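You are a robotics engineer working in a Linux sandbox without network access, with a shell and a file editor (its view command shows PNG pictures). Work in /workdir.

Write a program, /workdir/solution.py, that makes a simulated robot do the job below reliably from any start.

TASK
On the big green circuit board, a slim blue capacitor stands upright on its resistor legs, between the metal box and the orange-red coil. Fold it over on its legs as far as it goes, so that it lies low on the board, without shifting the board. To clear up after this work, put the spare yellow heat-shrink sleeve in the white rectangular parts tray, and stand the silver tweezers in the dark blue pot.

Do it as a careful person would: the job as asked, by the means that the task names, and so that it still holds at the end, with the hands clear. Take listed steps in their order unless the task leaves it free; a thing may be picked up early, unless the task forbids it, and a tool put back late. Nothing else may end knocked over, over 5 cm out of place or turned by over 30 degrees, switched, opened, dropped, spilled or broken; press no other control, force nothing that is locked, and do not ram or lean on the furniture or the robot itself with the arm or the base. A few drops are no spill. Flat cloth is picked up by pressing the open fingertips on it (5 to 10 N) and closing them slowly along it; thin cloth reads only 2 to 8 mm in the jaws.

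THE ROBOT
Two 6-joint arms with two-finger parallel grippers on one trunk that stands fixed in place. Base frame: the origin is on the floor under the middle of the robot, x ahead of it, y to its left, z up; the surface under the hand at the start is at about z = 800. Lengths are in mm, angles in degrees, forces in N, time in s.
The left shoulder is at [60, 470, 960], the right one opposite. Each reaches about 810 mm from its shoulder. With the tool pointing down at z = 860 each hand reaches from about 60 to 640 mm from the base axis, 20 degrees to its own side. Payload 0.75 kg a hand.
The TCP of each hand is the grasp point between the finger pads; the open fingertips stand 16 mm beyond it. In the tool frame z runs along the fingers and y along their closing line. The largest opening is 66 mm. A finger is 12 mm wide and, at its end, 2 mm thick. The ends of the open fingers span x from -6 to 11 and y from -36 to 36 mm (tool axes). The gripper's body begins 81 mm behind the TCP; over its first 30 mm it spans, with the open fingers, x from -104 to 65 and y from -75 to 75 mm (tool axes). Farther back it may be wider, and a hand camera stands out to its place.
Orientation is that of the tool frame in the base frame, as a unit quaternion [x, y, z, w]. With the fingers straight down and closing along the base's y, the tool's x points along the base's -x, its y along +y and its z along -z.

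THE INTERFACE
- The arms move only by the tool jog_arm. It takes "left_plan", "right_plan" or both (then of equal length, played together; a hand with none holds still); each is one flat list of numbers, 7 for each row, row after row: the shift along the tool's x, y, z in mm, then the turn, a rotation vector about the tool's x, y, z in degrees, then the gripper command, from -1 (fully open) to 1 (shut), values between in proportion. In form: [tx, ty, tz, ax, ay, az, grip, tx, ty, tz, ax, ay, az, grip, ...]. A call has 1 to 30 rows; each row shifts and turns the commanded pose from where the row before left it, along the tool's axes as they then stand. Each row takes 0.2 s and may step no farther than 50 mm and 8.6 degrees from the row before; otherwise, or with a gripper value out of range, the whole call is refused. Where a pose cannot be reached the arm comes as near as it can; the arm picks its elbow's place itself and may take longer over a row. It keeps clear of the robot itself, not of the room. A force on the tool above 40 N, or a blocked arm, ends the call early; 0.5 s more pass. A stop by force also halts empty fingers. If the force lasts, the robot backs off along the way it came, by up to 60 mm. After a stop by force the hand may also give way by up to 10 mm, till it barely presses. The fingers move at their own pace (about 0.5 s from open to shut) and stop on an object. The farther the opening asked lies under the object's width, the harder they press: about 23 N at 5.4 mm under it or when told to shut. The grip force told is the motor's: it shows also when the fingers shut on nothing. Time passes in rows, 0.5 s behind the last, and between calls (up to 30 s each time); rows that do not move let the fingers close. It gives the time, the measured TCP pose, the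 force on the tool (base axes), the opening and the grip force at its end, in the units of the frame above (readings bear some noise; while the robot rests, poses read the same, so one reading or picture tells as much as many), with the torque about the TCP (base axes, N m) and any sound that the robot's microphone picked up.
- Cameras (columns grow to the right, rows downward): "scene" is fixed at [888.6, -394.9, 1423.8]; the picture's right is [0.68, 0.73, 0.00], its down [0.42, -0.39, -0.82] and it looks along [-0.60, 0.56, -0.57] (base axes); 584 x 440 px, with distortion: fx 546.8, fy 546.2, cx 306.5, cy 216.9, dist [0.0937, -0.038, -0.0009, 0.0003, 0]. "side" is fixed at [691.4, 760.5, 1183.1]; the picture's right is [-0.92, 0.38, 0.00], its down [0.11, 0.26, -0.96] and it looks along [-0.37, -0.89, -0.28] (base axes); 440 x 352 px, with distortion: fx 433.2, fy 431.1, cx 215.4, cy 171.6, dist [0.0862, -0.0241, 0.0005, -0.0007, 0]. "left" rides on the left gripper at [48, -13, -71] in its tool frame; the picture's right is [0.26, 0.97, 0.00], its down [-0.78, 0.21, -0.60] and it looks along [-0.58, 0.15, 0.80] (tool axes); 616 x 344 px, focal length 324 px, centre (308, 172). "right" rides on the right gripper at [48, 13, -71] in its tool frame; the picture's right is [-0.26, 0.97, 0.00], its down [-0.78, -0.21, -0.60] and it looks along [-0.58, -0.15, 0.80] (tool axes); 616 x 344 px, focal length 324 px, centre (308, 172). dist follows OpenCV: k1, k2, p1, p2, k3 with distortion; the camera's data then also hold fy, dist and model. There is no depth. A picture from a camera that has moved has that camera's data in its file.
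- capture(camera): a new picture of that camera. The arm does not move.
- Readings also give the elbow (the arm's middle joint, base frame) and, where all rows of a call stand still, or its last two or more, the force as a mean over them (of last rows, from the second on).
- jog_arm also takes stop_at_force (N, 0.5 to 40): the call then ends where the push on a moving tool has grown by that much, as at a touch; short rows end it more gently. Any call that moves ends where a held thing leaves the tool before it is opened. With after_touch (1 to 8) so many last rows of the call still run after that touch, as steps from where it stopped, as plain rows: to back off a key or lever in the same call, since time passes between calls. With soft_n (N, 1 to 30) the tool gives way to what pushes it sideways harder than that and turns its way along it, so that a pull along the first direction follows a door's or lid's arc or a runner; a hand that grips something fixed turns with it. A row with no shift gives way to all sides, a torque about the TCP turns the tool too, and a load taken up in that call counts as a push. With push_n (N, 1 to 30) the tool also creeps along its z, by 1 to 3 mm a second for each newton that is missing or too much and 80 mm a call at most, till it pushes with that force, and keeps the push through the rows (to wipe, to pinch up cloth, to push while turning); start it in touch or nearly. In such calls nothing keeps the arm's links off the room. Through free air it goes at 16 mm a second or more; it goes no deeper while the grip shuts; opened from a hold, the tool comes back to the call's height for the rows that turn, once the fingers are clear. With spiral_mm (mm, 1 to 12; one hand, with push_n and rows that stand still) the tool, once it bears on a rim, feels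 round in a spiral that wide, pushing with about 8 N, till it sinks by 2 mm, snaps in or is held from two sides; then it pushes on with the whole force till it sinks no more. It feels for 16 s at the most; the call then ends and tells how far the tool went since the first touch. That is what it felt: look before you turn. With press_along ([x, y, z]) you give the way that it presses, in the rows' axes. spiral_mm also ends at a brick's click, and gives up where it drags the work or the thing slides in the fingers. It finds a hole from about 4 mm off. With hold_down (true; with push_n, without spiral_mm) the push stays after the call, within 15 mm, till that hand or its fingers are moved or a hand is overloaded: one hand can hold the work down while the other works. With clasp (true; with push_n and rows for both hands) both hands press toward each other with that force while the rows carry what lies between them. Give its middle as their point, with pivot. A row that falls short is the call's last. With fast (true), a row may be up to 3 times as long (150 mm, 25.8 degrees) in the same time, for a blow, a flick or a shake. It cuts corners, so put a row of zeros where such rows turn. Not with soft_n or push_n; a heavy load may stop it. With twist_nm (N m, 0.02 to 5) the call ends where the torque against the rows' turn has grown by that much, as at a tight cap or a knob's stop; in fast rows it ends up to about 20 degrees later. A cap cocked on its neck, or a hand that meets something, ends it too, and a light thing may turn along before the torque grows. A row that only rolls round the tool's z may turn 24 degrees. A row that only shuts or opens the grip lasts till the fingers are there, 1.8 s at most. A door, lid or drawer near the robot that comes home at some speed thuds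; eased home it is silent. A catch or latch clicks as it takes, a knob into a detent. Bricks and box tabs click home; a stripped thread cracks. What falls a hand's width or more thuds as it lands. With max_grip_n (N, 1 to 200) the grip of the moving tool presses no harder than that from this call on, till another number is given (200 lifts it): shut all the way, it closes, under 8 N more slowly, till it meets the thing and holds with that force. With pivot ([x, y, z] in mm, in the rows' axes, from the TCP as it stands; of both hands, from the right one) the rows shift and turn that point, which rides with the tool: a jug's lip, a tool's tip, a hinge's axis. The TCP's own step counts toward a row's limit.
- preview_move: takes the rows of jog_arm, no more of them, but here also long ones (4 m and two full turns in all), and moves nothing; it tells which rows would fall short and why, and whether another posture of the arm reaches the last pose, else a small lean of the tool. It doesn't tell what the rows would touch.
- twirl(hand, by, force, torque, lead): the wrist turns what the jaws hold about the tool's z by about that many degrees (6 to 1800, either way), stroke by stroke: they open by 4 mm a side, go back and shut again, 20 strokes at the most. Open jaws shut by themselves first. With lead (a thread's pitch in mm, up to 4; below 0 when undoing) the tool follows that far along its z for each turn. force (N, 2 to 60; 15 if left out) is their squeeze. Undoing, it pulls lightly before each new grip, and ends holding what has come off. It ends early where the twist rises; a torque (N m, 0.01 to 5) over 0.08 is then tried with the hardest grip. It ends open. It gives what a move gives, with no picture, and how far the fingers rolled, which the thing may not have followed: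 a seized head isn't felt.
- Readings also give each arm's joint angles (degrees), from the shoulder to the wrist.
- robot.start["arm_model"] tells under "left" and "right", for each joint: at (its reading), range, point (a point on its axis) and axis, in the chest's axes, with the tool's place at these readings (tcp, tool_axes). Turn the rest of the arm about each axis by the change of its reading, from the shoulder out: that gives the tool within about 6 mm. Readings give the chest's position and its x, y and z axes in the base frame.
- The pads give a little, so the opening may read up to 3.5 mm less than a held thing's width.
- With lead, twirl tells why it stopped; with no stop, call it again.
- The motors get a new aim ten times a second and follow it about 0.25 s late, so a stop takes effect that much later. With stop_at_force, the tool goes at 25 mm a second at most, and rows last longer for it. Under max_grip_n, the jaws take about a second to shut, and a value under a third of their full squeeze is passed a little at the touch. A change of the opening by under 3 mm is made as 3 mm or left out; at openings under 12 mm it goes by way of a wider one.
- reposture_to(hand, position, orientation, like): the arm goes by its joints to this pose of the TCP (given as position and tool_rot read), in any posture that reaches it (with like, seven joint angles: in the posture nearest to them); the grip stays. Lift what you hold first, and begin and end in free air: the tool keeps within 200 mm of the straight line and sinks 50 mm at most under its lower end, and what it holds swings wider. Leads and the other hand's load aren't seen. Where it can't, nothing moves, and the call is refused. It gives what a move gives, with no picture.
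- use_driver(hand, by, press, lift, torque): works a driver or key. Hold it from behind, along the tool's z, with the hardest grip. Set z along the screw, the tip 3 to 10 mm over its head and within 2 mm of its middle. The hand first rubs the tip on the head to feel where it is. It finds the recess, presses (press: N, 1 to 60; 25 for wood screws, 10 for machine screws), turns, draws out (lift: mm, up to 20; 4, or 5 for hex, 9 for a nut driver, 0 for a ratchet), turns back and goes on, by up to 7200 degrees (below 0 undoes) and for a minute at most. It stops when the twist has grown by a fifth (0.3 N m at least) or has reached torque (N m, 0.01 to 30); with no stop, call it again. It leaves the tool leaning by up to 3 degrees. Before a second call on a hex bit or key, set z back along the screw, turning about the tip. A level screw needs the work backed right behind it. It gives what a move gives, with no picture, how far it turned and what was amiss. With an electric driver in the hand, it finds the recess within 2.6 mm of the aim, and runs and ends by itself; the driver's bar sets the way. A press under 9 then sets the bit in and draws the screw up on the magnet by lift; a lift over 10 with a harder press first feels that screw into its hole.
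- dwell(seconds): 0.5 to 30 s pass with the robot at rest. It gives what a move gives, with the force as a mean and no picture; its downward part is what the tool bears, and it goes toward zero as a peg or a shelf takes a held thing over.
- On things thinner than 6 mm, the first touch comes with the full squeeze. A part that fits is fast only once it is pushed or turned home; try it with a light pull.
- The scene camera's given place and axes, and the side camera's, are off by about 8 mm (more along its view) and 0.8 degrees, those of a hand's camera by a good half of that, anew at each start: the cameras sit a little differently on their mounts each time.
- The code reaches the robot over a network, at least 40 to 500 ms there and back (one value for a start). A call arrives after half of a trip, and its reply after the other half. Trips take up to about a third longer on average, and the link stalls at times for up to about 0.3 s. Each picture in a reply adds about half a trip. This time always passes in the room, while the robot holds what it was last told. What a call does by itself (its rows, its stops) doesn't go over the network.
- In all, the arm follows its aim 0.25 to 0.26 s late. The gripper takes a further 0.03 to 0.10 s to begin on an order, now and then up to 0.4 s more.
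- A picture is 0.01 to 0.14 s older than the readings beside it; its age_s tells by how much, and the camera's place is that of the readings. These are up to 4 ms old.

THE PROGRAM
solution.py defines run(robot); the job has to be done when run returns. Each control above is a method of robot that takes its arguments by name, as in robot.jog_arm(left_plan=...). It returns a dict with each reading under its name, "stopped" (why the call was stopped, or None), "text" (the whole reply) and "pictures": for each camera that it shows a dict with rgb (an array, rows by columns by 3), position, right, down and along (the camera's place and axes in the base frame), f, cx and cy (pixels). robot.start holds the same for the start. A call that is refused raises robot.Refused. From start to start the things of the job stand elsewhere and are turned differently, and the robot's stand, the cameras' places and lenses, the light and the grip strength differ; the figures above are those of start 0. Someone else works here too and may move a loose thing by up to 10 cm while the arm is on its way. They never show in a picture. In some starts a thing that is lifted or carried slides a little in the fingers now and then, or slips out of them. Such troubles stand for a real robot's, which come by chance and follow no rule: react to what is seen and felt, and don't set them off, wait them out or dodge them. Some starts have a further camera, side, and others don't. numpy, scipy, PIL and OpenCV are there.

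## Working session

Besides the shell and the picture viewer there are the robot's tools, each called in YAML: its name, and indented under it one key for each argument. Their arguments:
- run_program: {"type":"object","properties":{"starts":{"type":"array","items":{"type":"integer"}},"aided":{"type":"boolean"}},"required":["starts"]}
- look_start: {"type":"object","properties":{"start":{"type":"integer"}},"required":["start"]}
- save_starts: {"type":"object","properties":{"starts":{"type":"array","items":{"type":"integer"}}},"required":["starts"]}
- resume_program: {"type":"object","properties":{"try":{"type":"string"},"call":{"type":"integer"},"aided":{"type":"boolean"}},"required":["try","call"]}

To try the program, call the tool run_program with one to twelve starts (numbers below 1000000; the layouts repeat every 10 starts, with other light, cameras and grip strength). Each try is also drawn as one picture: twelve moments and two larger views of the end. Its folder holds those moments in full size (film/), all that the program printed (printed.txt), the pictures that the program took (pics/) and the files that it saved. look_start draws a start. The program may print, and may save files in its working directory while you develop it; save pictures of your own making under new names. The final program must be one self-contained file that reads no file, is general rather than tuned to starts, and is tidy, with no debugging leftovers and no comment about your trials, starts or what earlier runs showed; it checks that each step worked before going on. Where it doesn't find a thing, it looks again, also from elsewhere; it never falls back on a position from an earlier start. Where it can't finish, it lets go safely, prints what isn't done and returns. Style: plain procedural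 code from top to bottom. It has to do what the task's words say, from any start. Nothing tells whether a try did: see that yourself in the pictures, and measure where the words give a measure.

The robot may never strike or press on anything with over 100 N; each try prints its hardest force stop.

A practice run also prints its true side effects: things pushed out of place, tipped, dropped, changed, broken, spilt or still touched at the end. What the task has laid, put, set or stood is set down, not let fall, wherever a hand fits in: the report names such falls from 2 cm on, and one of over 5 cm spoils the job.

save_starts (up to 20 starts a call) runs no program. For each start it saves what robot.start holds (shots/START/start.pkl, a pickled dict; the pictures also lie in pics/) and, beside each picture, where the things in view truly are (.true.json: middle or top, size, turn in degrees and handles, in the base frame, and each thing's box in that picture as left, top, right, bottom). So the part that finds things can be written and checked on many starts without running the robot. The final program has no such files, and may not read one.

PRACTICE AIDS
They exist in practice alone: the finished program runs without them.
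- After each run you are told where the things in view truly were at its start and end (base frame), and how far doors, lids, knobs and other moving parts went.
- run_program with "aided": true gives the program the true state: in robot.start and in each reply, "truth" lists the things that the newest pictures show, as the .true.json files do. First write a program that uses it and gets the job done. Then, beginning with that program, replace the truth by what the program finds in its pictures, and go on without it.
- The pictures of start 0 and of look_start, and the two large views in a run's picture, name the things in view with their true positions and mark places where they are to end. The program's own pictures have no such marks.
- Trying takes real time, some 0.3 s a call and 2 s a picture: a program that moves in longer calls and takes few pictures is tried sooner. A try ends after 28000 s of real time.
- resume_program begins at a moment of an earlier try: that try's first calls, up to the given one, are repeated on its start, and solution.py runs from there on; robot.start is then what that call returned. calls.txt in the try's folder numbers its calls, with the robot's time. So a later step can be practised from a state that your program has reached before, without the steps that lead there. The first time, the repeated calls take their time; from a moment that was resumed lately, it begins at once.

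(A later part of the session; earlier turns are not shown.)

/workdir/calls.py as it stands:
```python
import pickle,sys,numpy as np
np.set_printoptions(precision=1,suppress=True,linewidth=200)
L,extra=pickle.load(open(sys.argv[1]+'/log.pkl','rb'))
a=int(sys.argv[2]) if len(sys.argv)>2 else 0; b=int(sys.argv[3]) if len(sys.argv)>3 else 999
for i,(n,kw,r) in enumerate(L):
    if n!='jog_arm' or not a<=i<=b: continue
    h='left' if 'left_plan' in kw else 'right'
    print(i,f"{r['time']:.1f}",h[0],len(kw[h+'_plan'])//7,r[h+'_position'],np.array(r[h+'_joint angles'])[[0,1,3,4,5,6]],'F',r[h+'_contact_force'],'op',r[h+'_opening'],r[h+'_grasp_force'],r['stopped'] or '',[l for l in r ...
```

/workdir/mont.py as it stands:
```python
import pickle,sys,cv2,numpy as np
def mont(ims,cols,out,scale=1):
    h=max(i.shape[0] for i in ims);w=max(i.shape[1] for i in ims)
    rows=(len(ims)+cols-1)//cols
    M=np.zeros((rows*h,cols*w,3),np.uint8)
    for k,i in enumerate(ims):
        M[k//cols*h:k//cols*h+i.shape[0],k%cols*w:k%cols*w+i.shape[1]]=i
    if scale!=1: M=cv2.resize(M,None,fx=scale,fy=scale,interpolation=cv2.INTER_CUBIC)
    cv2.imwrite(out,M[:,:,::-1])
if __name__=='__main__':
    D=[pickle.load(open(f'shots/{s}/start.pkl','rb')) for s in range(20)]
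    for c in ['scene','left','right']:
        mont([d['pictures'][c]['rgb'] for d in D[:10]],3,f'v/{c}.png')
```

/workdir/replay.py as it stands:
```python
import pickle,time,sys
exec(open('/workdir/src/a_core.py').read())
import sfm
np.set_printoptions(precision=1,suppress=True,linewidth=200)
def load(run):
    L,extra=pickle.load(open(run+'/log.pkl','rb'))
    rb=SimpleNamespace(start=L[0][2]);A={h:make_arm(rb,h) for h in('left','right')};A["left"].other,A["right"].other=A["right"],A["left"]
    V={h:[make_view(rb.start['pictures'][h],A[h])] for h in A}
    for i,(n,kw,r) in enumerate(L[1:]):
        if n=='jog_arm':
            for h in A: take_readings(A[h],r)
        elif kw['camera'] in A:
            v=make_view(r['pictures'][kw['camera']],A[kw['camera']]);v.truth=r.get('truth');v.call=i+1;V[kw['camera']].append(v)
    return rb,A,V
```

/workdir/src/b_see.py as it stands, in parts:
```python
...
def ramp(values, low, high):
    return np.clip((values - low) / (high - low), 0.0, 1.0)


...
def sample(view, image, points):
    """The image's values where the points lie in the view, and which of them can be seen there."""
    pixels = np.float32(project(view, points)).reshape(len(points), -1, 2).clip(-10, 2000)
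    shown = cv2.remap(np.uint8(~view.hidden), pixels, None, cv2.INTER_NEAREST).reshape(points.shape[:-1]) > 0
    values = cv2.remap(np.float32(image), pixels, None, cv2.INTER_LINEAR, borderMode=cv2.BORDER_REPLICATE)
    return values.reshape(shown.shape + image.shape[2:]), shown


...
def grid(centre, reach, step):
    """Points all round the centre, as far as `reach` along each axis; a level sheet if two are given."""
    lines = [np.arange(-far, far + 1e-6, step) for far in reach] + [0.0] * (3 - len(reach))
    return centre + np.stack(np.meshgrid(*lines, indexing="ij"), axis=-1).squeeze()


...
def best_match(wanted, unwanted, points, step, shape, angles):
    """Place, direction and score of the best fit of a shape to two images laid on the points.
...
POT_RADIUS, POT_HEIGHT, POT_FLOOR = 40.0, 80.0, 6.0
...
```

```bash
cd /workdir && python calls.py runs/035_start15 42 62 | cut -c1-330;  python calls.py runs/035_start15 72 78| cut -c1-330; python calls.py runs/035_start15 102 107 | cut -c1-330
```

```text
42 85.1 l 10 [307.5, 269.2, 855.6] [ 25.8   3.  133.3  34.4  40.4  89.4] F [2.5, 1.4, 6.5] op 65.9 0.1  
44 88.6 l 3 [306.8, 269.6, 854.7] [ 25.8   3.1 133.4  34.2  40.4  89.9] F [-3.8, 1.3, 3.2] op 23.4 0.0  
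45 91.4 l 11 [314.8, 317.2, 824.0] [ 15.6   7.4 136.7  39.1  38.7  74. ] F [2.4, 0.9, 7.3] op 23.4 0.0  
46 93.0 l 5 [313.4, 316.4, 814.8] [ 15.5   8.9 137.5  42.   37.   69.8] F [-2.1, 4.9, 17.8] op 22.7 0.0  
47 94.5 l 5 [314.2, 316.5, 814.8] [ 15.4   8.9 137.5  42.4  36.8  69.1] F [-5.7, 8.4, 27.4] op 24.2 2.1  
48 95.4 l 3 [315.1, 315.9, 814.7] [ 15.4   9.  137.6  43.1  36.5  69.3] F [-0.5, -0.3, -1.4] op 19.0 0.0 stopped in row 1 (left hand): the force on the tool passed its limit at 44 N (the readings are from after the stop); the commanded pose is now the measured one ['stops so far: 1, the hardest at 44 N']
49 96.6 l 3 [313.5, 315.9, 815.1] [ 15.3   8.9 137.6  42.6  37.1  69. ] F [-0.2, -0.2, 1.7] op 27.0 0.1  ['stops so far: 1, the hardest at 44 N']
50 99.2 l 9 [310.7, 319.5, 884.0] [ 15.2  -3.  133.8  31.2  50.5  83.1] F [2.4, -1.4, -8.7] op 27.0 0.1  ['stops so far: 1, the hardest at 44 N']
51 101.0 l 3 [310.6, 319.9, 884.3] [ 15.3  -3.1 133.7  30.9  50.5  83.6] F [-1.7, 0.8, -0.5] op 65.9 0.1  ['stops so far: 1, the hardest at 44 N']
54 105.4 l 18 [312.6, 270.8, 859.1] [ 39.3   7.7 121.8  -2.   53.1 132.5] F [1.9, -0.1, 7.4] op 65.9 0.0  ['stops so far: 1, the hardest at 44 N']
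56 109.0 l 3 [311.8, 271.4, 857.7] [ 39.3   7.9 121.9  -2.   53.1 132.5] F [-2.7, 2.1, 2.6] op 22.7 0.1  ['stops so far: 1, the hardest at 44 N']
57 111.8 l 11 [318.7, 325.8, 826.7] [ 30.    8.5 129.2  -1.9  45.  121.9] F [1.5, -2.0, 6.8] op 22.7 0.1  ['stops so far: 1, the hardest at 44 N']
58 113.6 l 6 [319.4, 328.9, 815.5] [ 29.4   9.9 130.2  -1.8  42.1 121.7] F [1.9, -2.1, 13.5] op 22.6 0.1  ['stops so far: 1, the hardest at 44 N']
59 115.2 l 5 [320.2, 329.3, 815.4] [ 29.4   9.9 130.3  -2.2  41.7 122. ] F [3.9, 3.8, 25.6] op 23.2 1.4  ['stops so far: 1, the hardest at 44 N']
60 116.6 l 3 [318.7, 328.1, 815.4] [ 29.6   9.8 130.4  -1.8  41.7 121.8] F [-1.8, 2.9, 25.5] op 8.2 32.3  ['stops so far: 1, the hardest at 44 N']
61 118.4 l 6 [314.7, 329.8, 843.2] [ 29.6   5.  129.7  -1.6  47.6 121.2] F [-1.4, -0.4, -11.2] op 7.8 33.0  ['stops so far: 1, the hardest at 44 N']
62 122.0 l 15 [317.4, 328.7, 835.1] [ 29.8   6.5 129.8  -2.1  45.7 122.4] F [2.0, 0.2, 7.4] op 7.8 33.0  ['stops so far: 1, the hardest at 44 N']
72 139.2 l 3 [310.8, 270.9, 855.6] [ 32.8   4.7 127.6  13.   44.7 115.4] F [-5.1, 3.1, 2.3] op 22.7 0.1  ['stops so far: 1, the hardest at 44 N']
73 142.0 l 11 [317.9, 319.6, 824.6] [ 23.3   7.2 132.6  16.6  39.5  99.9] F [1.7, -2.3, 7.8] op 22.7 0.1  ['stops so far: 1, the hardest at 44 N']
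74 143.8 l 6 [320.1, 318.2, 815.0] [ 23.3   9.  132.8  17.7  37.2  99.3] F [1.2, 1.6, 15.5] op 22.4 0.0  ['stops so far: 1, the hardest at 44 N']
75 145.2 l 4 [320.8, 318.4, 814.5] [ 23.2   9.  132.9  17.8  36.9  99.2] F [-1.1, 6.2, 30.5] op 21.4 0.1  ['stops so far: 1, the hardest at 44 N']
76 146.6 l 3 [322.5, 316.9, 814.5] [ 23.3   9.  133.   18.4  36.1  99.1] F [1.1, 1.7, 24.0] op 8.3 33.2  ['stops so far: 1, the hardest at 44 N']
77 148.4 l 6 [321.1, 317.8, 842.2] [ 23.2   4.3 131.8  16.1  42.1 101.5] F [-1.3, -1.1, -12.2] op 8.3 32.4  ['stops so far: 1, the hardest at 44 N']
78 152.0 l 15 [321.0, 319.1, 833.4] [ 23.    5.7 132.4  16.6  40.3 100.9] F [1.5, 0.3, 5.7] op 8.3 33.0  ['stops so far: 1, the hardest at 44 N']
102 193.3 l 11 [330.7, 311.7, 827.2] [ 31.1  10.8 125.5  -1.7  46.1 124.1] F [2.1, -1.5, 7.5] op 23.0 0.0  ['stops so far: 2, the hardest at 44 N']
103 195.2 l 6 [330.4, 312.6, 815.5] [ 31.   12.5 126.1  -1.8  43.9 124.3] F [0.6, -2.3, 12.2] op 22.7 0.1  ['stops so far: 2, the hardest at 44 N']
104 196.6 l 4 [330.8, 312.8, 815.4] [ 31.   12.5 126.2  -1.8  43.7 124.3] F [-4.7, 0.7, 24.2] op 22.1 0.0  ['stops so far: 2, the hardest at 44 N']
105 197.4 l 3 [332.5, 312.3, 815.4] [ 30.9  12.5 126.1  -2.   43.2 124.7] F [-2.8, 2.2, 2.7] op 8.3 32.9 stopped in row 1 (left hand): the force on the tool passed its limit at 40 N (the readings are from after the stop); the commanded pose is now the measured one ['stops so far: 3, the hardest at 44 N']
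106 199.2 l 6 [334.7, 311.1, 844.0] [ 31.    8.4 124.5  -2.   48.6 124.3] F [-0.7, -0.5, -10.5] op 8.3 33.0  ['stops so far: 3, the hardest at 44 N']
107 203.0 l 16 [335.5, 312.7, 835.1] [ 30.7   9.6 125.1  -2.1  46.7 125.2] F [2.3, -1.8, 6.6] op 8.3 32.7  ['stops so far: 3, the hardest at 44 N']
```

```bash
cd /workdir && cat t48.py; echo ------; cat t49.py; echo -----; cat t44.py
```

```text
exec(open('replay.py').read())
for f in 'b_see c_fold d_tidy'.split(): exec(open(f'src/{f}.py').read())
import glob
D=[]
for run in sorted(glob.glob('runs/02[237]*')):
    L,N=pickle.load(open(run+'/log.pkl','rb'));S=pickle.load(open(run+'/seen.pkl','rb'))
    for s in S:
        if s[0]!='pot' or s[7]<0.75: continue
        r=L[s[1]][2];v=make_view(r['pictures'][s[2]]);v.pose=s[3];v.hidden[:]=False
        tw=[t for t in r['truth'] if 'curved' in t['name'] and 'centre' in t]
        D.append((run,s[1],v,s[5],bool(tw and tw[0]['centre'][2]>830)))
pickle.dump(D,open('pots.pkl','wb'))
------
exec(open('replay.py').read())
for f in 'b_see c_fold d_tidy'.split(): exec(open(f'src/{f}.py').read())
np.set_printoptions(precision=2)
D=pickle.load(open('pots.pkl','rb'))
def score(view,place,mode,half=11,R=8,clip=0.3):
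    points = grid(place, [45, 45], 1.0)
    img={'r':view.rgb[...,0]+30.,'m':view.rgb.mean(axis=2)+20.,'b':view.rgb[...,2]+20.}[mode]
    light = sample(view, np.log(img), points)[0]
    marked = np.abs(ndimage.gaussian_filter(light, 0.8) - ndimage.median_filter(light, 15)).clip(0, clip)
    marked *= np.linalg.norm(points - place, axis=2) < POT_RADIUS - R
    def shape(u,v):
        line = ramp(np.maximum(np.abs(u) - half, np.abs(v)), 1.5, 0.5);return line,line
    return best_match(marked, 0 * marked, points, 1.0, shape, np.arange(0, 180, 8)).score
for args in (('r',11,8,.3),('r',7,8,.3),('r',5,8,.4),('m',11,8,.3),('r',7,7,.6),('r',24,7,.2)):
    s=np.array([score(v,p,*args) for _,_,v,p,f in D]);f=np.array([d[4] for d in D])
    print(args,len(f),f.sum(),'empty',np.sort(s[~f])[-5:],'full',np.sort(s[f])[:6])
-----
exec(open('replay.py').read())
for f in 'b_see c_fold d_tidy'.split(): exec(open(f'src/{f}.py').read())
T={0:((357,31,173),(443,-106)),1:((336,26,-164),(374,-86)),2:((403,-45,18),(406,-245)),3:((302,24,-131),(424,44)),4:((363,93,153),(357,-18)),5:((361,-8,171),(328,-119)),6:((347,-11,-104),(388,-204)),7:((299,35,91),(348,-247)),8:((316,3,-100),(438,-191)),9:((471,101,-95),(434,-123))}
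for s,((x,y,yaw),p) in T.items():
    st=pickle.load(open(f'shots/{s}/start.pkl','rb'));rb=SimpleNamespace(start=st)
    tw=SimpleNamespace(place=np.array([x,y,802.]),along=-turn(yaw*UP)[:,0]);pot=SimpleNamespace(place=np.array([*p,880.]))
    dy={2:-50,7:-50,4:50}.get(s,0)
    tray=SimpleNamespace(place=np.array([380,150+dy,814.]),along=np.array([0,1.,0]))
    obs=np.vstack([pot_points(pot),tray_points(tray)])
    for h in ('left','right'):
        a=make_arm(rb,h)
        t0=time.time();c,g=blunt_end_grasp(a,tw,pot,obs);t0=time.time()-t0
        if g is None: print(s,h,'no grasp');continue
        c2,sp=standing_pose(a,tw,g,pot)
        if sp is None: print(s,h,round(c),'no stand');continue
        held=as_held(tw,g);ahead=np.cross(sp[:3,1],UP)
        over=over_pot(held,pot,ahead)
        before=raised(a,make_pose(over[:3,3],hand_axes(ahead,ahead,30)),0)
        J=[joints_for(a,q) for q in (g,before,over,sp,shifted(over,-25*over[:3,2]))]
        print(s,h[0],round(c),round(c2),'lean',round(np.degrees(np.arccos(-g[2,2]))),*[None if j is None else np.round(j[2:]).astype(int) for j in J],'%.1f'%t0,round(np.degrees(np.arccos(-sp[2,2]))))
```

```bash
cd /workdir && sed -i "s/runs\/02\[237\]\*/runs\/02[2378]*/" t48.py && python t48.py && cat > t49.py <<'EOF'
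exec(open('replay.py').read())
for f in 'b_see c_fold d_tidy'.split(): exec(open(f'src/{f}.py').read())
from mont import mont
np.set_printoptions(precision=2)
D=pickle.load(open('pots.pkl','rb'))
def score(view,place,mode,half=11,R=8,clip=0.3,add=30.):
    points = grid(place, [45, 45], 1.0)
    light = sample(view, np.log(view.rgb+add), points)[0]
    marked = np.abs(ndimage.gaussian_filter(light, (0.8,0.8,0)) - ndimage.median_filter(light, (15,15,1)))
    marked={'r':marked[...,0],'max':marked.max(2),'mean':marked.mean(2),'b':marked[...,2]}[mode].clip(0,clip)
    marked *= np.linalg.norm(points - place, axis=2) < POT_RADIUS - R
    def shape(u,v):
        line = ramp(np.maximum(np.abs(u) - half, np.abs(v)), 1.5, 0.5);return line,line
    return best_match(marked, 0 * marked, points, 1.0, shape, np.arange(0, 180, 8)).score
f=np.array([d[4] for d in D])
for args in (('r',11,8,.3),('max',11,8,.3),('max',11,8,.3,10.),('mean',11,8,.3,10.),('b',11,8,.3,10.),('max',14,8,.2,10.),('max',18,8,.2,10.)):
    s=np.array([score(v,p,*args) for _,_,v,p,_ in D])
    print(args,len(f),f.sum(),'empty',np.sort(s[~f])[-5:],'full',np.sort(s[f])[:8])
    if args==('max',11,8,.3,10.): keep=s
idx=[i for i in np.argsort(keep) if f[i]][:14]+[i for i in np.argsort(-keep) if not f[i]][:7]
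ims=[]
for i in idx:
    _,_,v,p,_=D[i];im=np.uint8(np.clip(sample(v,v.rgb,grid(p,[60,60],0.5))[0]*1.5,0,255)).copy();cv2.putText(im,'%s %.2f'%(D[i][0][5:],keep[i]),(3,14),0,0.45,(255,0,0),1);ims.append(im)
mont(ims,7,'v/a.png')
EOF
python t49.py
```

```text
('r', 11, 8, 0.3) 115 29 empty [0.11 0.11 0.12 0.12 0.18] full [0.1  0.1  0.11 0.11 0.13 0.13 0.13 0.13]
('max', 11, 8, 0.3) 115 29 empty [0.12 0.13 0.14 0.16 0.21] full [0.12 0.12 0.13 0.13 0.15 0.15 0.15 0.16]
('max', 11, 8, 0.3, 10.0) 115 29 empty [0.2  0.21 0.23 0.23 0.24] full [0.17 0.17 0.18 0.18 0.22 0.23 0.23 0.24]
('mean', 11, 8, 0.3, 10.0) 115 29 empty [0.18 0.18 0.19 0.21 0.22] full [0.16 0.16 0.17 0.17 0.2  0.2  0.21 0.21]
('b', 11, 8, 0.3, 10.0) 115 29 empty [0.17 0.17 0.19 0.22 0.23] full [0.16 0.16 0.16 0.17 0.18 0.19 0.19 0.2 ]
('max', 14, 8, 0.2, 10.0) 115 29 empty [0.16 0.16 0.17 0.17 0.18] full [0.16 0.17 0.17 0.17 0.18 0.18 0.19 0.19]
('max', 18, 8, 0.2, 10.0) 115 29 empty [0.15 0.15 0.16 0.16 0.16] full [0.14 0.15 0.15 0.15 0.17 0.18 0.18 0.18]
```

View /workdir/v/a.png

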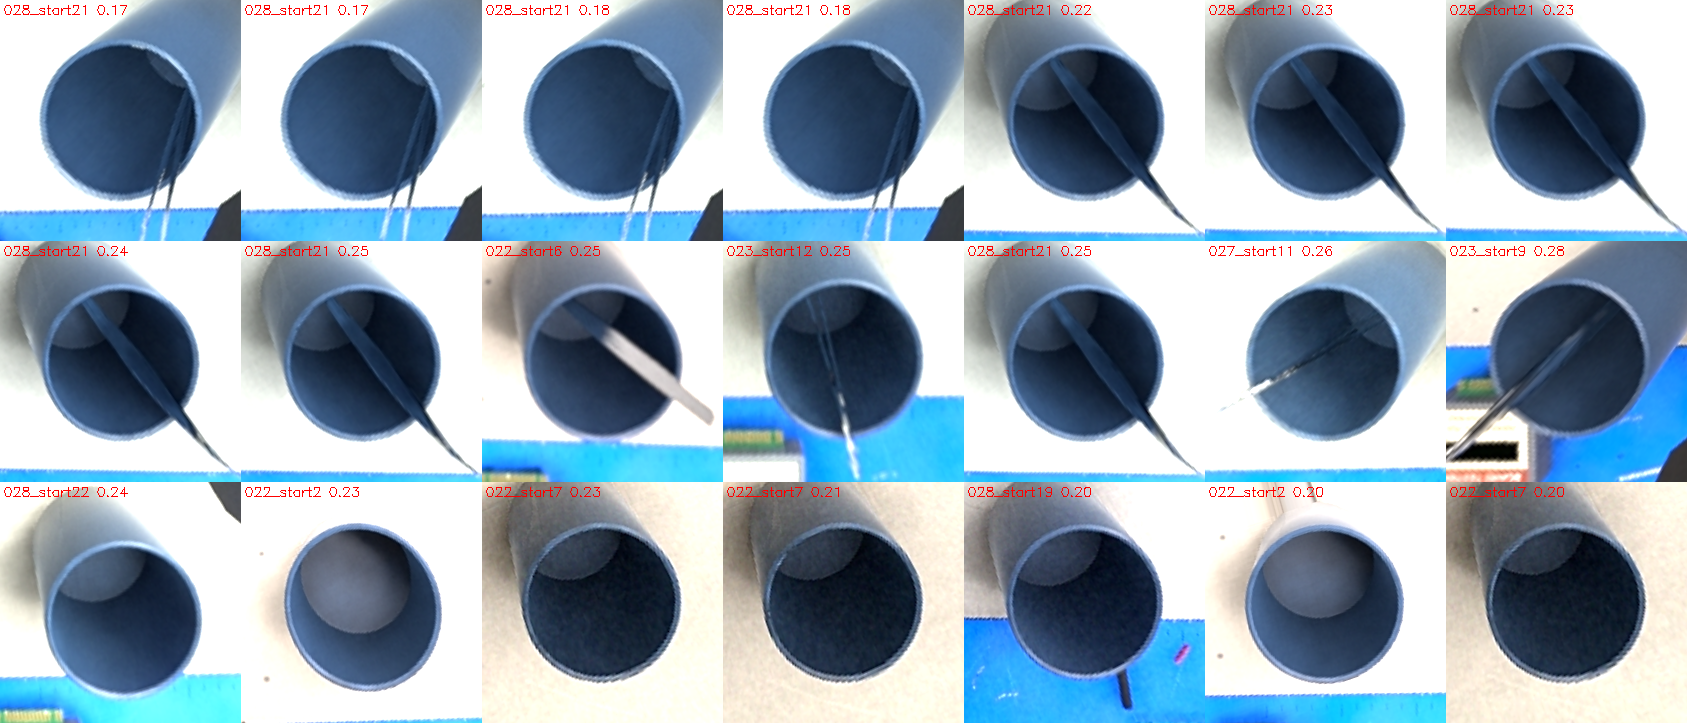

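```bash
cd /workdir && cat build.sh && wc -l src/*.py && cat src/a_core.py
```

```text
cat src/a_core.py src/b_see.py src/c_fold.py src/d_tidy.py src/e_main.py > solution.py
[ "$1" = final ] || cat src/dev.py >> solution.py
python -m pyflakes solution.py 2>/dev/null; python -c "import solution"
  461 src/a_core.py
  275 src/b_see.py
  246 src/c_fold.py
  271 src/d_tidy.py
   65 src/dev.py
   40 src/e_main.py
   39 src/exp1.py
 1397 total
"""Fold the capacitor over, put the sleeve in the tray and stand the tweezers in the pot.

Lengths are in mm and angles in degrees. A pose is a 4 x 4 matrix in the base frame;
the pose of a hand is that of the middle of its fingertips, with the tool's axes.
"""
from itertools import combinations, product
from types import SimpleNamespace

import cv2
import numpy as np
from scipy import ndimage
from scipy.optimize import least_squares
from scipy.spatial.transform import Rotation

UP = np.array([0.0, 0.0, 1.0])
BENCH_Z = 800.0
BOARD_HEIGHT = 5.5                      # of its upper face over the bench
JOINTS = [0, 1, 3, 4, 5, 6]             # the readings hold a third joint that never moves
STIFFNESS = np.array([0.75, 4.6, 5.5, 0.18, 0.65, 0.18])        # of the joints, N m a degree
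TIP = np.array([2.5, 0.0, 16.5])        # middle of the fingertips, seen from the TCP
TIP_HALF_WIDTH = 5.0
HAND_LENGTH = 216.0                     # from the wrist to the fingertips
FULL_OPENING = 66.0
WELL_BENT = 50.0                        # at a straighter elbow, friction reads as a large force on the tool
EASY_STRETCH = 572.0                    # from the shoulder to the wrist with the elbow just well bent
CLEAR_HEIGHT = 140.0                    # of the fingertips over the bench, to pass over all that stands there


class Unfinished(Exception):
    """A step cannot be completed."""


# ---------------------------------------------------------------- geometry

def unit(vector):
    return vector / np.linalg.norm(vector, axis=-1, keepdims=True)


def level(vector):
    return np.asarray(vector, float) * [1.0, 1.0, 0.0]


def turn(rotation_vector):
    return cv2.Rodrigues(np.radians(np.asarray(rotation_vector, float)))[0]


def turn_of(matrix):
    return Rotation.from_matrix(matrix).as_rotvec(degrees=True)


def make_pose(place, axes=np.eye(3)):
    pose = np.eye(4)
    pose[:3, :3], pose[:3, 3] = axes, place
    return pose


def shifted(pose, shift):
    return make_pose(pose[:3, 3] + shift, pose[:3, :3])


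def hand_axes(ahead, lean_to=UP, lean=0.0):
    """Fingers down and the camera looking `ahead`, then the fingertips swung toward `lean_to`."""
    ahead = unit(level(ahead))
    upright = np.column_stack([-ahead, np.cross(UP, ahead), -UP])
    if lean == 0:
        return upright
    return turn(lean * np.cross(unit(level(lean_to)), UP)) @ upright


# ---------------------------------------------------------------- the arms

def make_arm(robot, side):
    start = robot.start
    model = start["arm_model"][side]
    chest = make_pose(start["chest position"], np.array(start["chest axes"]).T)
    tool = Rotation.from_matrix(np.array(model["tool_axes"]).T).as_matrix()
    arm = SimpleNamespace(
        robot=robot, side=side, chest=chest,
        axes=unit(np.array(model["axis"])[JOINTS]), points=np.array(model["point"])[JOINTS],
        home=np.array(model["at"])[JOINTS], limits=np.array(model["range"])[JOINTS],
        home_pose=make_pose(model["tcp"], tool) @ make_pose(TIP),
        offsets=np.zeros(6), extra_lag=np.zeros((3, 6)), grip=-1.0, fingers=None, calibrated=False, surveys=0)
    arm.shoulder = (chest @ np.append(arm.points[1], 1.0))[:3]
    take_readings(arm, start, anew=True)
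    arm.given_mount = np.linalg.inv(forward(arm, arm.home)[0]) @ given_camera_pose(start["pictures"][side])
    arm.mount = arm.given_mount
    arm.first_view = make_view(start["pictures"][side], arm)
    return arm


def forward(arm, joints):
    """The hand's pose at these joint angles, and its Jacobian (per degree)."""
    pose, axes, points = arm.chest, [], []
    for axis, point, angle in zip(arm.axes, arm.points, joints - arm.home):
        axes.append(pose[:3, :3] @ axis)
        points.append(pose[:3, :3] @ point + pose[:3, 3])
        swing = turn(axis * angle)
        pose = pose @ make_pose(point - swing @ point, swing)
    pose = pose @ arm.home_pose
    speeds = np.radians(np.cross(axes, pose[:3, 3] - np.array(points)))
    return pose, np.hstack([speeds, axes]).T


def inverse(arm, pose, joints, damping=1e-3):
    """The joint angles for a pose, near the given ones, and by how much they miss it."""
    joints = np.array(joints, float)
    for _ in range(40):
        reached, jacobian = forward(arm, joints)
        miss = np.append(pose[:3, 3] - reached[:3, 3], turn_of(pose[:3, :3] @ reached[:3, :3].T))
        step = np.linalg.solve(jacobian.T @ jacobian + damping * np.eye(6), jacobian.T @ miss)
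        joints += step / max(1.0, np.abs(step).max() / 20)
        if np.abs(step).max() < 1e-3:
            break
    return joints, np.linalg.norm(miss)


def joints_for(arm, pose, near=None):
    """Joint readings that truly bring the hand to the pose with room to spare, or None."""
    if near is None:
        out = unit(level(pose[:3, 3] - arm.shoulder))
        over = make_pose(arm.shoulder + 400 * out, hand_axes(out))
        near = inverse(arm, over, arm.home)[0] - arm.offsets
    joints, miss = inverse(arm, pose, near + arm.offsets)
    if np.cos(np.radians(joints[3] - near[3] / 3)) < 0:
        joints, miss = inverse(arm, pose, joints * [1, 1, 1, 1, -1, 1] + [0, 0, 0, 180, 0, 180])
    joints = (joints - arm.offsets + 180) % 360 - 180
    inside = np.all((joints > arm.limits[:, 0] + 4) & (joints < arm.limits[:, 1] - 4))
    return joints if miss < 0.3 and inside and 22 < joints[2] < 156 else None


def take_readings(arm, reply, anew=False):
    """Note where the arm is. At the start and after a stop, the command also begins `anew` from there."""
    axes = Rotation.from_quat(reply[arm.side + "_tool_rot"]).as_matrix()
    pose = make_pose(reply[arm.side + "_position"], axes) @ make_pose(TIP)
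    arm.joints = inverse(arm, pose, np.array(reply[arm.side + "_joint angles"])[JOINTS], damping=0.3)[0]
    arm.opening = reply[arm.side + "_opening"]
    if anew:
        arm.command, arm.way = pose, np.zeros(6, int)
        arm.lag, arm.lead = np.zeros((2, 6))


def hand_pose(arm):
    return forward(arm, arm.joints + arm.offsets)[0]


def play(arm, poses, rests=0, **options):
    """Send the commanded pose through these poses, one a row. False if the arm was stopped."""
    rows = []
    for pose in poses:
        step = make_pose(TIP) @ np.linalg.inv(arm.command) @ pose @ make_pose(-TIP)
        shift, swing = step[:3, 3], turn_of(step[:3, :3])
        count = int(max(np.linalg.norm(shift) / 48, np.linalg.norm(swing) / 8.4)) + 1
        rows += [[*(shift @ turn(swing * done / count) / count), *(swing / count), arm.grip] for done in range(count)]
        arm.command = pose
    rows += [[0.0] * 6 + [arm.grip]] * rests
    for first in range(0, len(rows), 30):
        plan = [float(number) for row in rows[first:first + 30] for number in row]
        reply = arm.robot.jog_arm(**{arm.side + "_plan": plan}, **options)
        stopped = bool(reply["stopped"]) or "out of reach" in reply["text"]
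        for each in (arm, arm.other):
            take_readings(each, reply, anew=stopped)
        if stopped:
            return False
    return True


def usual_lag(arm, joints, way):
    """How far a command has to lead each joint for it to move that way against its friction."""
    reach = np.linalg.norm(level(forward(arm, joints)[0][:3, 3] - arm.shoulder))
    lag = way * [0.15, 0.4, 0.5, 0.2, 0.25, 0.3]
    if way[1] < 0:
        lag[1] = -np.interp(reach, [200, 460, 640], [0.7, 1.5, 2.4])
    return lag + arm.extra_lag[way, range(6)]


def move_joints(arm, waypoints, pace=25.0, rests=1, push=None):
    """Go through joint waypoints at `pace` mm a row, with the command leading by each joint's lag.

    With `push`, a force (N) for all waypoints or one for each, the hand bears down on something and
    the command leads by as much more as gives that force. After a free move the lag is measured anew.
    """
    poses, joints = [], arm.joints
    for goal, force in zip(waypoints, np.broadcast_to(0.0 if push is None else push, (len(waypoints), 3))):
        lead = np.degrees(force @ forward(arm, goal + arm.offsets)[1][:3]) / 1000 / STIFFNESS
        way = np.where(np.abs(goal - joints) > 0.06, np.sign(goal - joints), arm.way).astype(int)
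        if push is not None:
            way[1:3] = 1
        if np.any(way != arm.way):
            arm.lag = np.where(way == arm.way, arm.lag, usual_lag(arm, goal, way))
            arm.way = way
            poses.append(forward(arm, joints + arm.lag + arm.lead)[0])
        first, last = joints + arm.lag + arm.lead, goal + arm.lag + lead
        speeds = np.array([forward(arm, at)[1] @ (last - first) for at in np.linspace(first, last, 3)])
        distance, swing = (np.linalg.norm(part, axis=1).max() for part in (speeds[:, :3], speeds[:, 3:]))
        count = int(max(distance / pace, swing / 7, np.abs(last - first).max() / 9)) + 1
        poses += [forward(arm, at)[0] for at in np.linspace(first, last, count + 1)[1:]]
        joints, arm.lead = goal, lead
    if not play(arm, poses, rests):
        return False
    if push is None:
        usual = usual_lag(arm, joints, arm.way)
        arm.lag = np.clip(arm.lag + joints - arm.joints, usual - 1.0, usual + 1.0)
        arm.extra_lag[arm.way, range(6)] += 0.3 * (arm.lag - usual)
        arm.extra_lag = arm.extra_lag.clip(-1.0, 1.0)
    return True


def move(arm, poses, push=None, **options):
    """Move the hand through true poses. False if it was stopped on the way.

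    In free air a nearly straight arm lifts both its links and then lowers both, as that reads the least force.
    """
    waypoints = [arm.joints]
    for pose in poses:
        last = waypoints[-1]
        goal = joints_for(arm, pose, last)
        if goal is None:
            goal = joints_for(arm, pose)
        if goal is None:
            raise Unfinished("the %s hand cannot reach %s" % (arm.side, np.round(pose[:3, 3])))
        heights = [forward(arm, joints)[0][2, 3] for joints in np.linspace(last, goal, 7)]
        if min(heights) < min(heights[0], heights[-1]) - 45:
            raise Unfinished("the %s hand would swing too low on its way" % arm.side)
        shoulder, elbow = (goal - last)[1:3]
        if push is None and shoulder * elbow < -2.0 and min(last[2], goal[2]) < WELL_BENT - 5:
            bent = last + (goal - last) * np.clip((WELL_BENT - last[2]) / elbow, 0.0, 1.0)
            first, second = (last, bent) if elbow > 0 else (bent, goal)
            lifted = (first + second) / 2
            lifted[1:3] = np.minimum(first, second)[1:3] - 0.5
            waypoints += [lifted, bent] if elbow > 0 else [bent, lifted]
        waypoints.append(goal)
    return move_joints(arm, waypoints[1:], push=push, **options)


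def press(arm, force, rests=2):
    """Push with this force (N) on what the hand touches."""
    return move_joints(arm, [arm.joints], pace=8, rests=rests, push=force)


def distance_to(arm, pose):
    return np.linalg.norm(hand_pose(arm)[:3, 3] - pose[:3, 3])


def settle(arm, pose, tolerance):
    """Correct the hand's place in free air, if it is farther than this from the pose."""
    for _ in range(3):
        if distance_to(arm, pose) > tolerance:
            move(arm, [pose], pace=8, rests=3)


def stretch(arm, pose):
    """How far the wrist is from the shoulder."""
    return np.linalg.norm(pose[:3, 3] - HAND_LENGTH * pose[:3, 2] - arm.shoulder)


def raised(arm, pose, height):
    """The pose at no less than this height over the bench, drawn in so that the elbow stays bent."""
    pose = shifted(pose, max(0.0, BENCH_Z + height - pose[2, 3]) * UP)
    return shifted(pose, max(0.0, stretch(arm, pose) - EASY_STRETCH) * unit(level(arm.shoulder - pose[:3, 3])))


def travel(arm, pose, height=CLEAR_HEIGHT, rests=3):
    """Go up to a height, across, and down to the pose; once more if the arm is stopped on the way."""
    return any(move(arm, [raised(arm, hand_pose(arm), height), raised(arm, pose, height), pose], pace=30, rests=rests)
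               for _ in range(2))


def clearance(pose, opening, points):
    """How far the nearest of the points is from the fingers, rail, camera and motor of a hand."""
    x, y, z = ((points - pose[:3, 3]) @ pose[:3, :3]).T
    taper = 0.36 * np.clip(-z, 0.0, 60.0)
    parts = [(np.abs(x) - TIP_HALF_WIDTH - taper, np.abs(y) - opening / 2 - 2 - taper, z),
             (np.abs(x) - 35, np.abs(y) - 75, z + 97),
             (np.abs(x - 48) - 14, np.abs(y) - 27, z + 78),
             (np.abs(x + 68) - 39, np.abs(y) - 27, z + 100)]
    return np.max(parts, axis=1).min()


def set_opening(arm, opening, rests=3, **options):
    arm.grip = 1.0 - 2.0 * min(opening / FULL_OPENING, 1.0)
    play(arm, [], rests, **options)


def park(arm):
    """Take the hand up and to its own side, out of the other arm's way."""
    ahead = np.array([1.0, 0.0, 0.0])
    pose = make_pose(arm.shoulder + 260 * ahead + 80 * UP, hand_axes(ahead))
    if distance_to(arm, pose) > 40 and not travel(arm, pose, 170, rests=0):
        raise Unfinished("the %s arm is blocked" % arm.side)


# ---------------------------------------------------------------- pictures

def given_camera_pose(picture):
    axes = np.column_stack([picture["right"], picture["down"], picture["along"]])
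    return make_pose(picture["position"], Rotation.from_matrix(axes).as_matrix())


def make_view(picture, arm=None):
    """A picture with its lens and pose; that of a hand's camera also holds the arm's joints."""
    lens = np.array([[picture["f"], 0, picture["cx"] - 0.5],
                     [0, picture.get("fy", picture["f"]), picture["cy"] - 0.5], [0, 0, 1]])
    rgb = np.ascontiguousarray(picture["rgb"], np.uint8)
    if "dist" in picture:
        rgb = cv2.undistort(rgb, lens, np.array(picture["dist"], float))
    view = SimpleNamespace(rgb=rgb, lens=lens, pose=given_camera_pose(picture), arm=arm, hidden=~rgb.any(axis=2))
    if arm:
        view.joints = inverse(arm, view.pose @ np.linalg.inv(arm.given_mount), arm.joints)[0]
        view.pose = forward(arm, view.joints + arm.offsets)[0] @ arm.mount
        view.hidden = np.zeros(rgb.shape[:2], bool) if arm.fingers is None else arm.fingers
    return view


def look(arm):
    return make_view(arm.robot.capture(camera=arm.side)["pictures"][arm.side], arm)


def fixed_view(robot, name):
    return make_view(robot.capture(camera=name)["pictures"][name])


def fixed_views(robot):
    return [fixed_view(robot, name) for name in ("scene", "side") if name in robot.start["pictures"]]


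def project(view, points):
    seen = (np.asarray(points) - view.pose[:3, 3]) @ view.pose[:3, :3] @ view.lens.T
    return seen[..., :2] / np.maximum(seen[..., 2:], 1e-6)


def camera_rays(view, pixels):
    pixels = np.asarray(pixels, float)
    return unit(np.concatenate([pixels, np.ones_like(pixels[..., :1])], -1) @ np.linalg.inv(view.lens).T)


def on_plane(view, pixels, z):
    rays = camera_rays(view, pixels) @ view.pose[:3, :3].T
    return view.pose[:3, 3] + rays * (z - view.pose[2, 3]) / np.minimum(rays[..., 2:], -1e-3)


def viewpoint(arm, target, distance, bearing, height):
    """The most upright hand pose from which the camera looks at the target, not much under this height."""
    out = level(target - arm.shoulder)
    for farther, lean in product((1.0, 1.15, 1.3), range(0, 40, 5)):
        axes = hand_axes(turn(bearing * UP) @ out, out, lean)
        pose = make_pose(target - axes @ (arm.mount[:3, 3] + farther * distance * arm.mount[:3, 2]), axes)
        joints = joints_for(arm, pose) if pose[2, 3] > BENCH_Z + height - 15 else None
        if joints is not None and joints[2] > WELL_BENT:
            return pose
    return None


def look_around(arm, target, stations, height=CLEAR_HEIGHT):
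    """Views of the target from those of the (distance, bearing) stations that can be reached."""
    views = []
    for distance, bearing in stations:
        pose = viewpoint(arm, target, distance, bearing, height)
        if pose is not None and travel(arm, pose, height, rests=4):
            views.append(look(arm))
    return views


# ---------------------------------------------------------------- calibration

def find_fingers(views):
    """Masks of the two open fingers: what stays dark while the hand moves."""
    brightest = np.max([view.rgb.max(axis=2) for view in views], axis=0)
    dark = ndimage.binary_opening(brightest < 0.55 * np.percentile(brightest, 75), iterations=1)
    labels, count = ndimage.label(dark)
    largest = 1 + np.argsort(np.bincount(labels.ravel())[1:])[-2:]
    if count < 2:
        raise Unfinished("the fingers do not show in the hand's pictures")
    return sorted((labels == label for label in largest), key=lambda mask: np.nonzero(mask)[1].mean())


def fingertip_misses(view, mount, outlines):
    """How far each finger's outline reaches past its projected tip, in a fan of directions (px)."""
    camera = SimpleNamespace(pose=mount, lens=view.lens)
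    misses = []
    for y, outline in zip((-FULL_OPENING / 2, FULL_OPENING / 2), outlines):
        corners = project(camera, [[TIP_HALF_WIDTH, y, 0], [-TIP_HALF_WIDTH, y, 0]])
        pointing = corners.mean(axis=0) - project(camera, [0, 1.2 * y, -30])
        angles = np.arctan2(pointing[1], pointing[0]) + np.radians(np.linspace(-45, 45, 7))
        fan = np.array([np.cos(angles), np.sin(angles)])
        misses.append((outline @ fan).max(axis=0) + 0.5 - (corners @ fan).max(axis=0))
    return np.concatenate(misses)


def match_features(views, hidden):
    """For each pair of views, the camera rays to the details that both show."""
    sift = cv2.SIFT_create(1500, contrastThreshold=0.02)
    mask = cv2.resize(np.uint8(~hidden), None, fx=2, fy=2, interpolation=cv2.INTER_NEAREST)
    for view in views:
        if not hasattr(view, "details"):
            grey = cv2.cvtColor(view.rgb, cv2.COLOR_RGB2GRAY)
            keys, looks = sift.detectAndCompute(cv2.resize(grey, None, fx=2, fy=2, interpolation=cv2.INTER_CUBIC), mask)
            pixels = np.array([key.pt for key in keys]).reshape(-1, 2) / 2 - 0.375
            view.details = camera_rays(view, pixels), looks
    pairs = []
    for (i, a), (j, b) in combinations(enumerate(views), 2):
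        if min(len(a.details[0]), len(b.details[0])) < 20:
            continue
        found = cv2.BFMatcher().knnMatch(a.details[1], b.details[1], k=2)
        found = [best for best, second in found if best.distance < 0.78 * second.distance]
        found = list({match.trainIdx: match for match in sorted(found, key=lambda match: -match.distance)}.values())
        if len(found) < 20:
            continue
        rays_a = a.details[0][[match.queryIdx for match in found]]
        rays_b = b.details[0][[match.trainIdx for match in found]]
        agree = cv2.findEssentialMat(rays_a[:, :2] / rays_a[:, 2:], rays_b[:, :2] / rays_b[:, 2:], np.eye(3),
                                     cv2.RANSAC, 0.999, 1.0 / a.lens[0, 0])[1]
        if agree is not None and np.count_nonzero(agree) >= 15:
            pairs.append((i, j, rays_a[agree.ravel() > 0], rays_b[agree.ravel() > 0]))
    return pairs


def calibrate(arm, views):
    """Fit the joints' offsets and the camera's mount to views of the board.

    Rays to the same detail have to meet, near the bench, and the fingertips have to show where they are.
    """
    fingers = find_fingers(views)
    arm.fingers = ndimage.binary_dilation(ndimage.binary_fill_holes(fingers[0] | fingers[1]), iterations=4)
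    for view in views:
        view.hidden = arm.fingers
    outlines = [np.argwhere(mask & ~ndimage.binary_erosion(mask))[:, ::-1] for mask in fingers]
    pairs = match_features(views, arm.fingers)
    if len(pairs) < 4:
        raise Unfinished("too few details to calibrate the %s arm on" % arm.side)
    spread = np.array([1, 1, 1.5, 3, 3, 3, 5, 5, 5, 0.5, 0.5, 0.5])

    def meet(values):
        """By how many pixels each pair's rays miss each other, and the height of the low details."""
        arm.offsets = values[:6]
        arm.mount = make_pose(arm.given_mount[:3, 3] + values[6:9], turn(values[9:]) @ arm.given_mount[:3, :3])
        for view in views:
            view.pose = forward(arm, view.joints + arm.offsets)[0] @ arm.mount
        gaps, heights = [], []
        for i, j, rays_a, rays_b in pairs:
            a, b = rays_a @ views[i].pose[:3, :3].T, rays_b @ views[j].pose[:3, :3].T
            base, normal = views[j].pose[:3, 3] - views[i].pose[:3, 3], np.cross(a, b)
            off_a, off_b = np.cross(base, a), np.cross(base, b)
            gaps.append(views[0].lens[0, 0] * (normal @ base) / np.sqrt(np.sum(off_a ** 2 + off_b ** 2, axis=1)))
            depth = np.sum(off_b * normal, axis=1) / np.sum(normal ** 2, axis=1)
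            heights.append(views[i].pose[2, 3] + depth * a[:, 2])
        heights = np.sort(np.concatenate(heights))
        return gaps, heights[len(heights) // 10:len(heights) // 3].mean()

    def misses(values, blur):
        gaps, height = meet(values)
        gaps = [np.tanh(gap / blur) * blur * 10 / np.sqrt(len(gap) + 30) for gap in gaps]
        return np.concatenate(gaps + [values / spread, [(height - BENCH_Z - BOARD_HEIGHT) / 1.5],
                                      fingertip_misses(views[0], arm.mount, outlines)])

    values = np.zeros(12)
    for blur in (15, 4, 1):
        values = least_squares(misses, values, args=(blur,), x_scale=spread, max_nfev=20).x
    arm.calibrated = np.median(np.abs(np.concatenate(meet(values)[0]))) < 0.6 and np.all(np.abs(values) < 5 * spread)
    if not arm.calibrated:
        arm.offsets, arm.mount = np.zeros(6), arm.given_mount
        raise Unfinished("the %s arm's pictures do not agree with each other" % arm.side)
```

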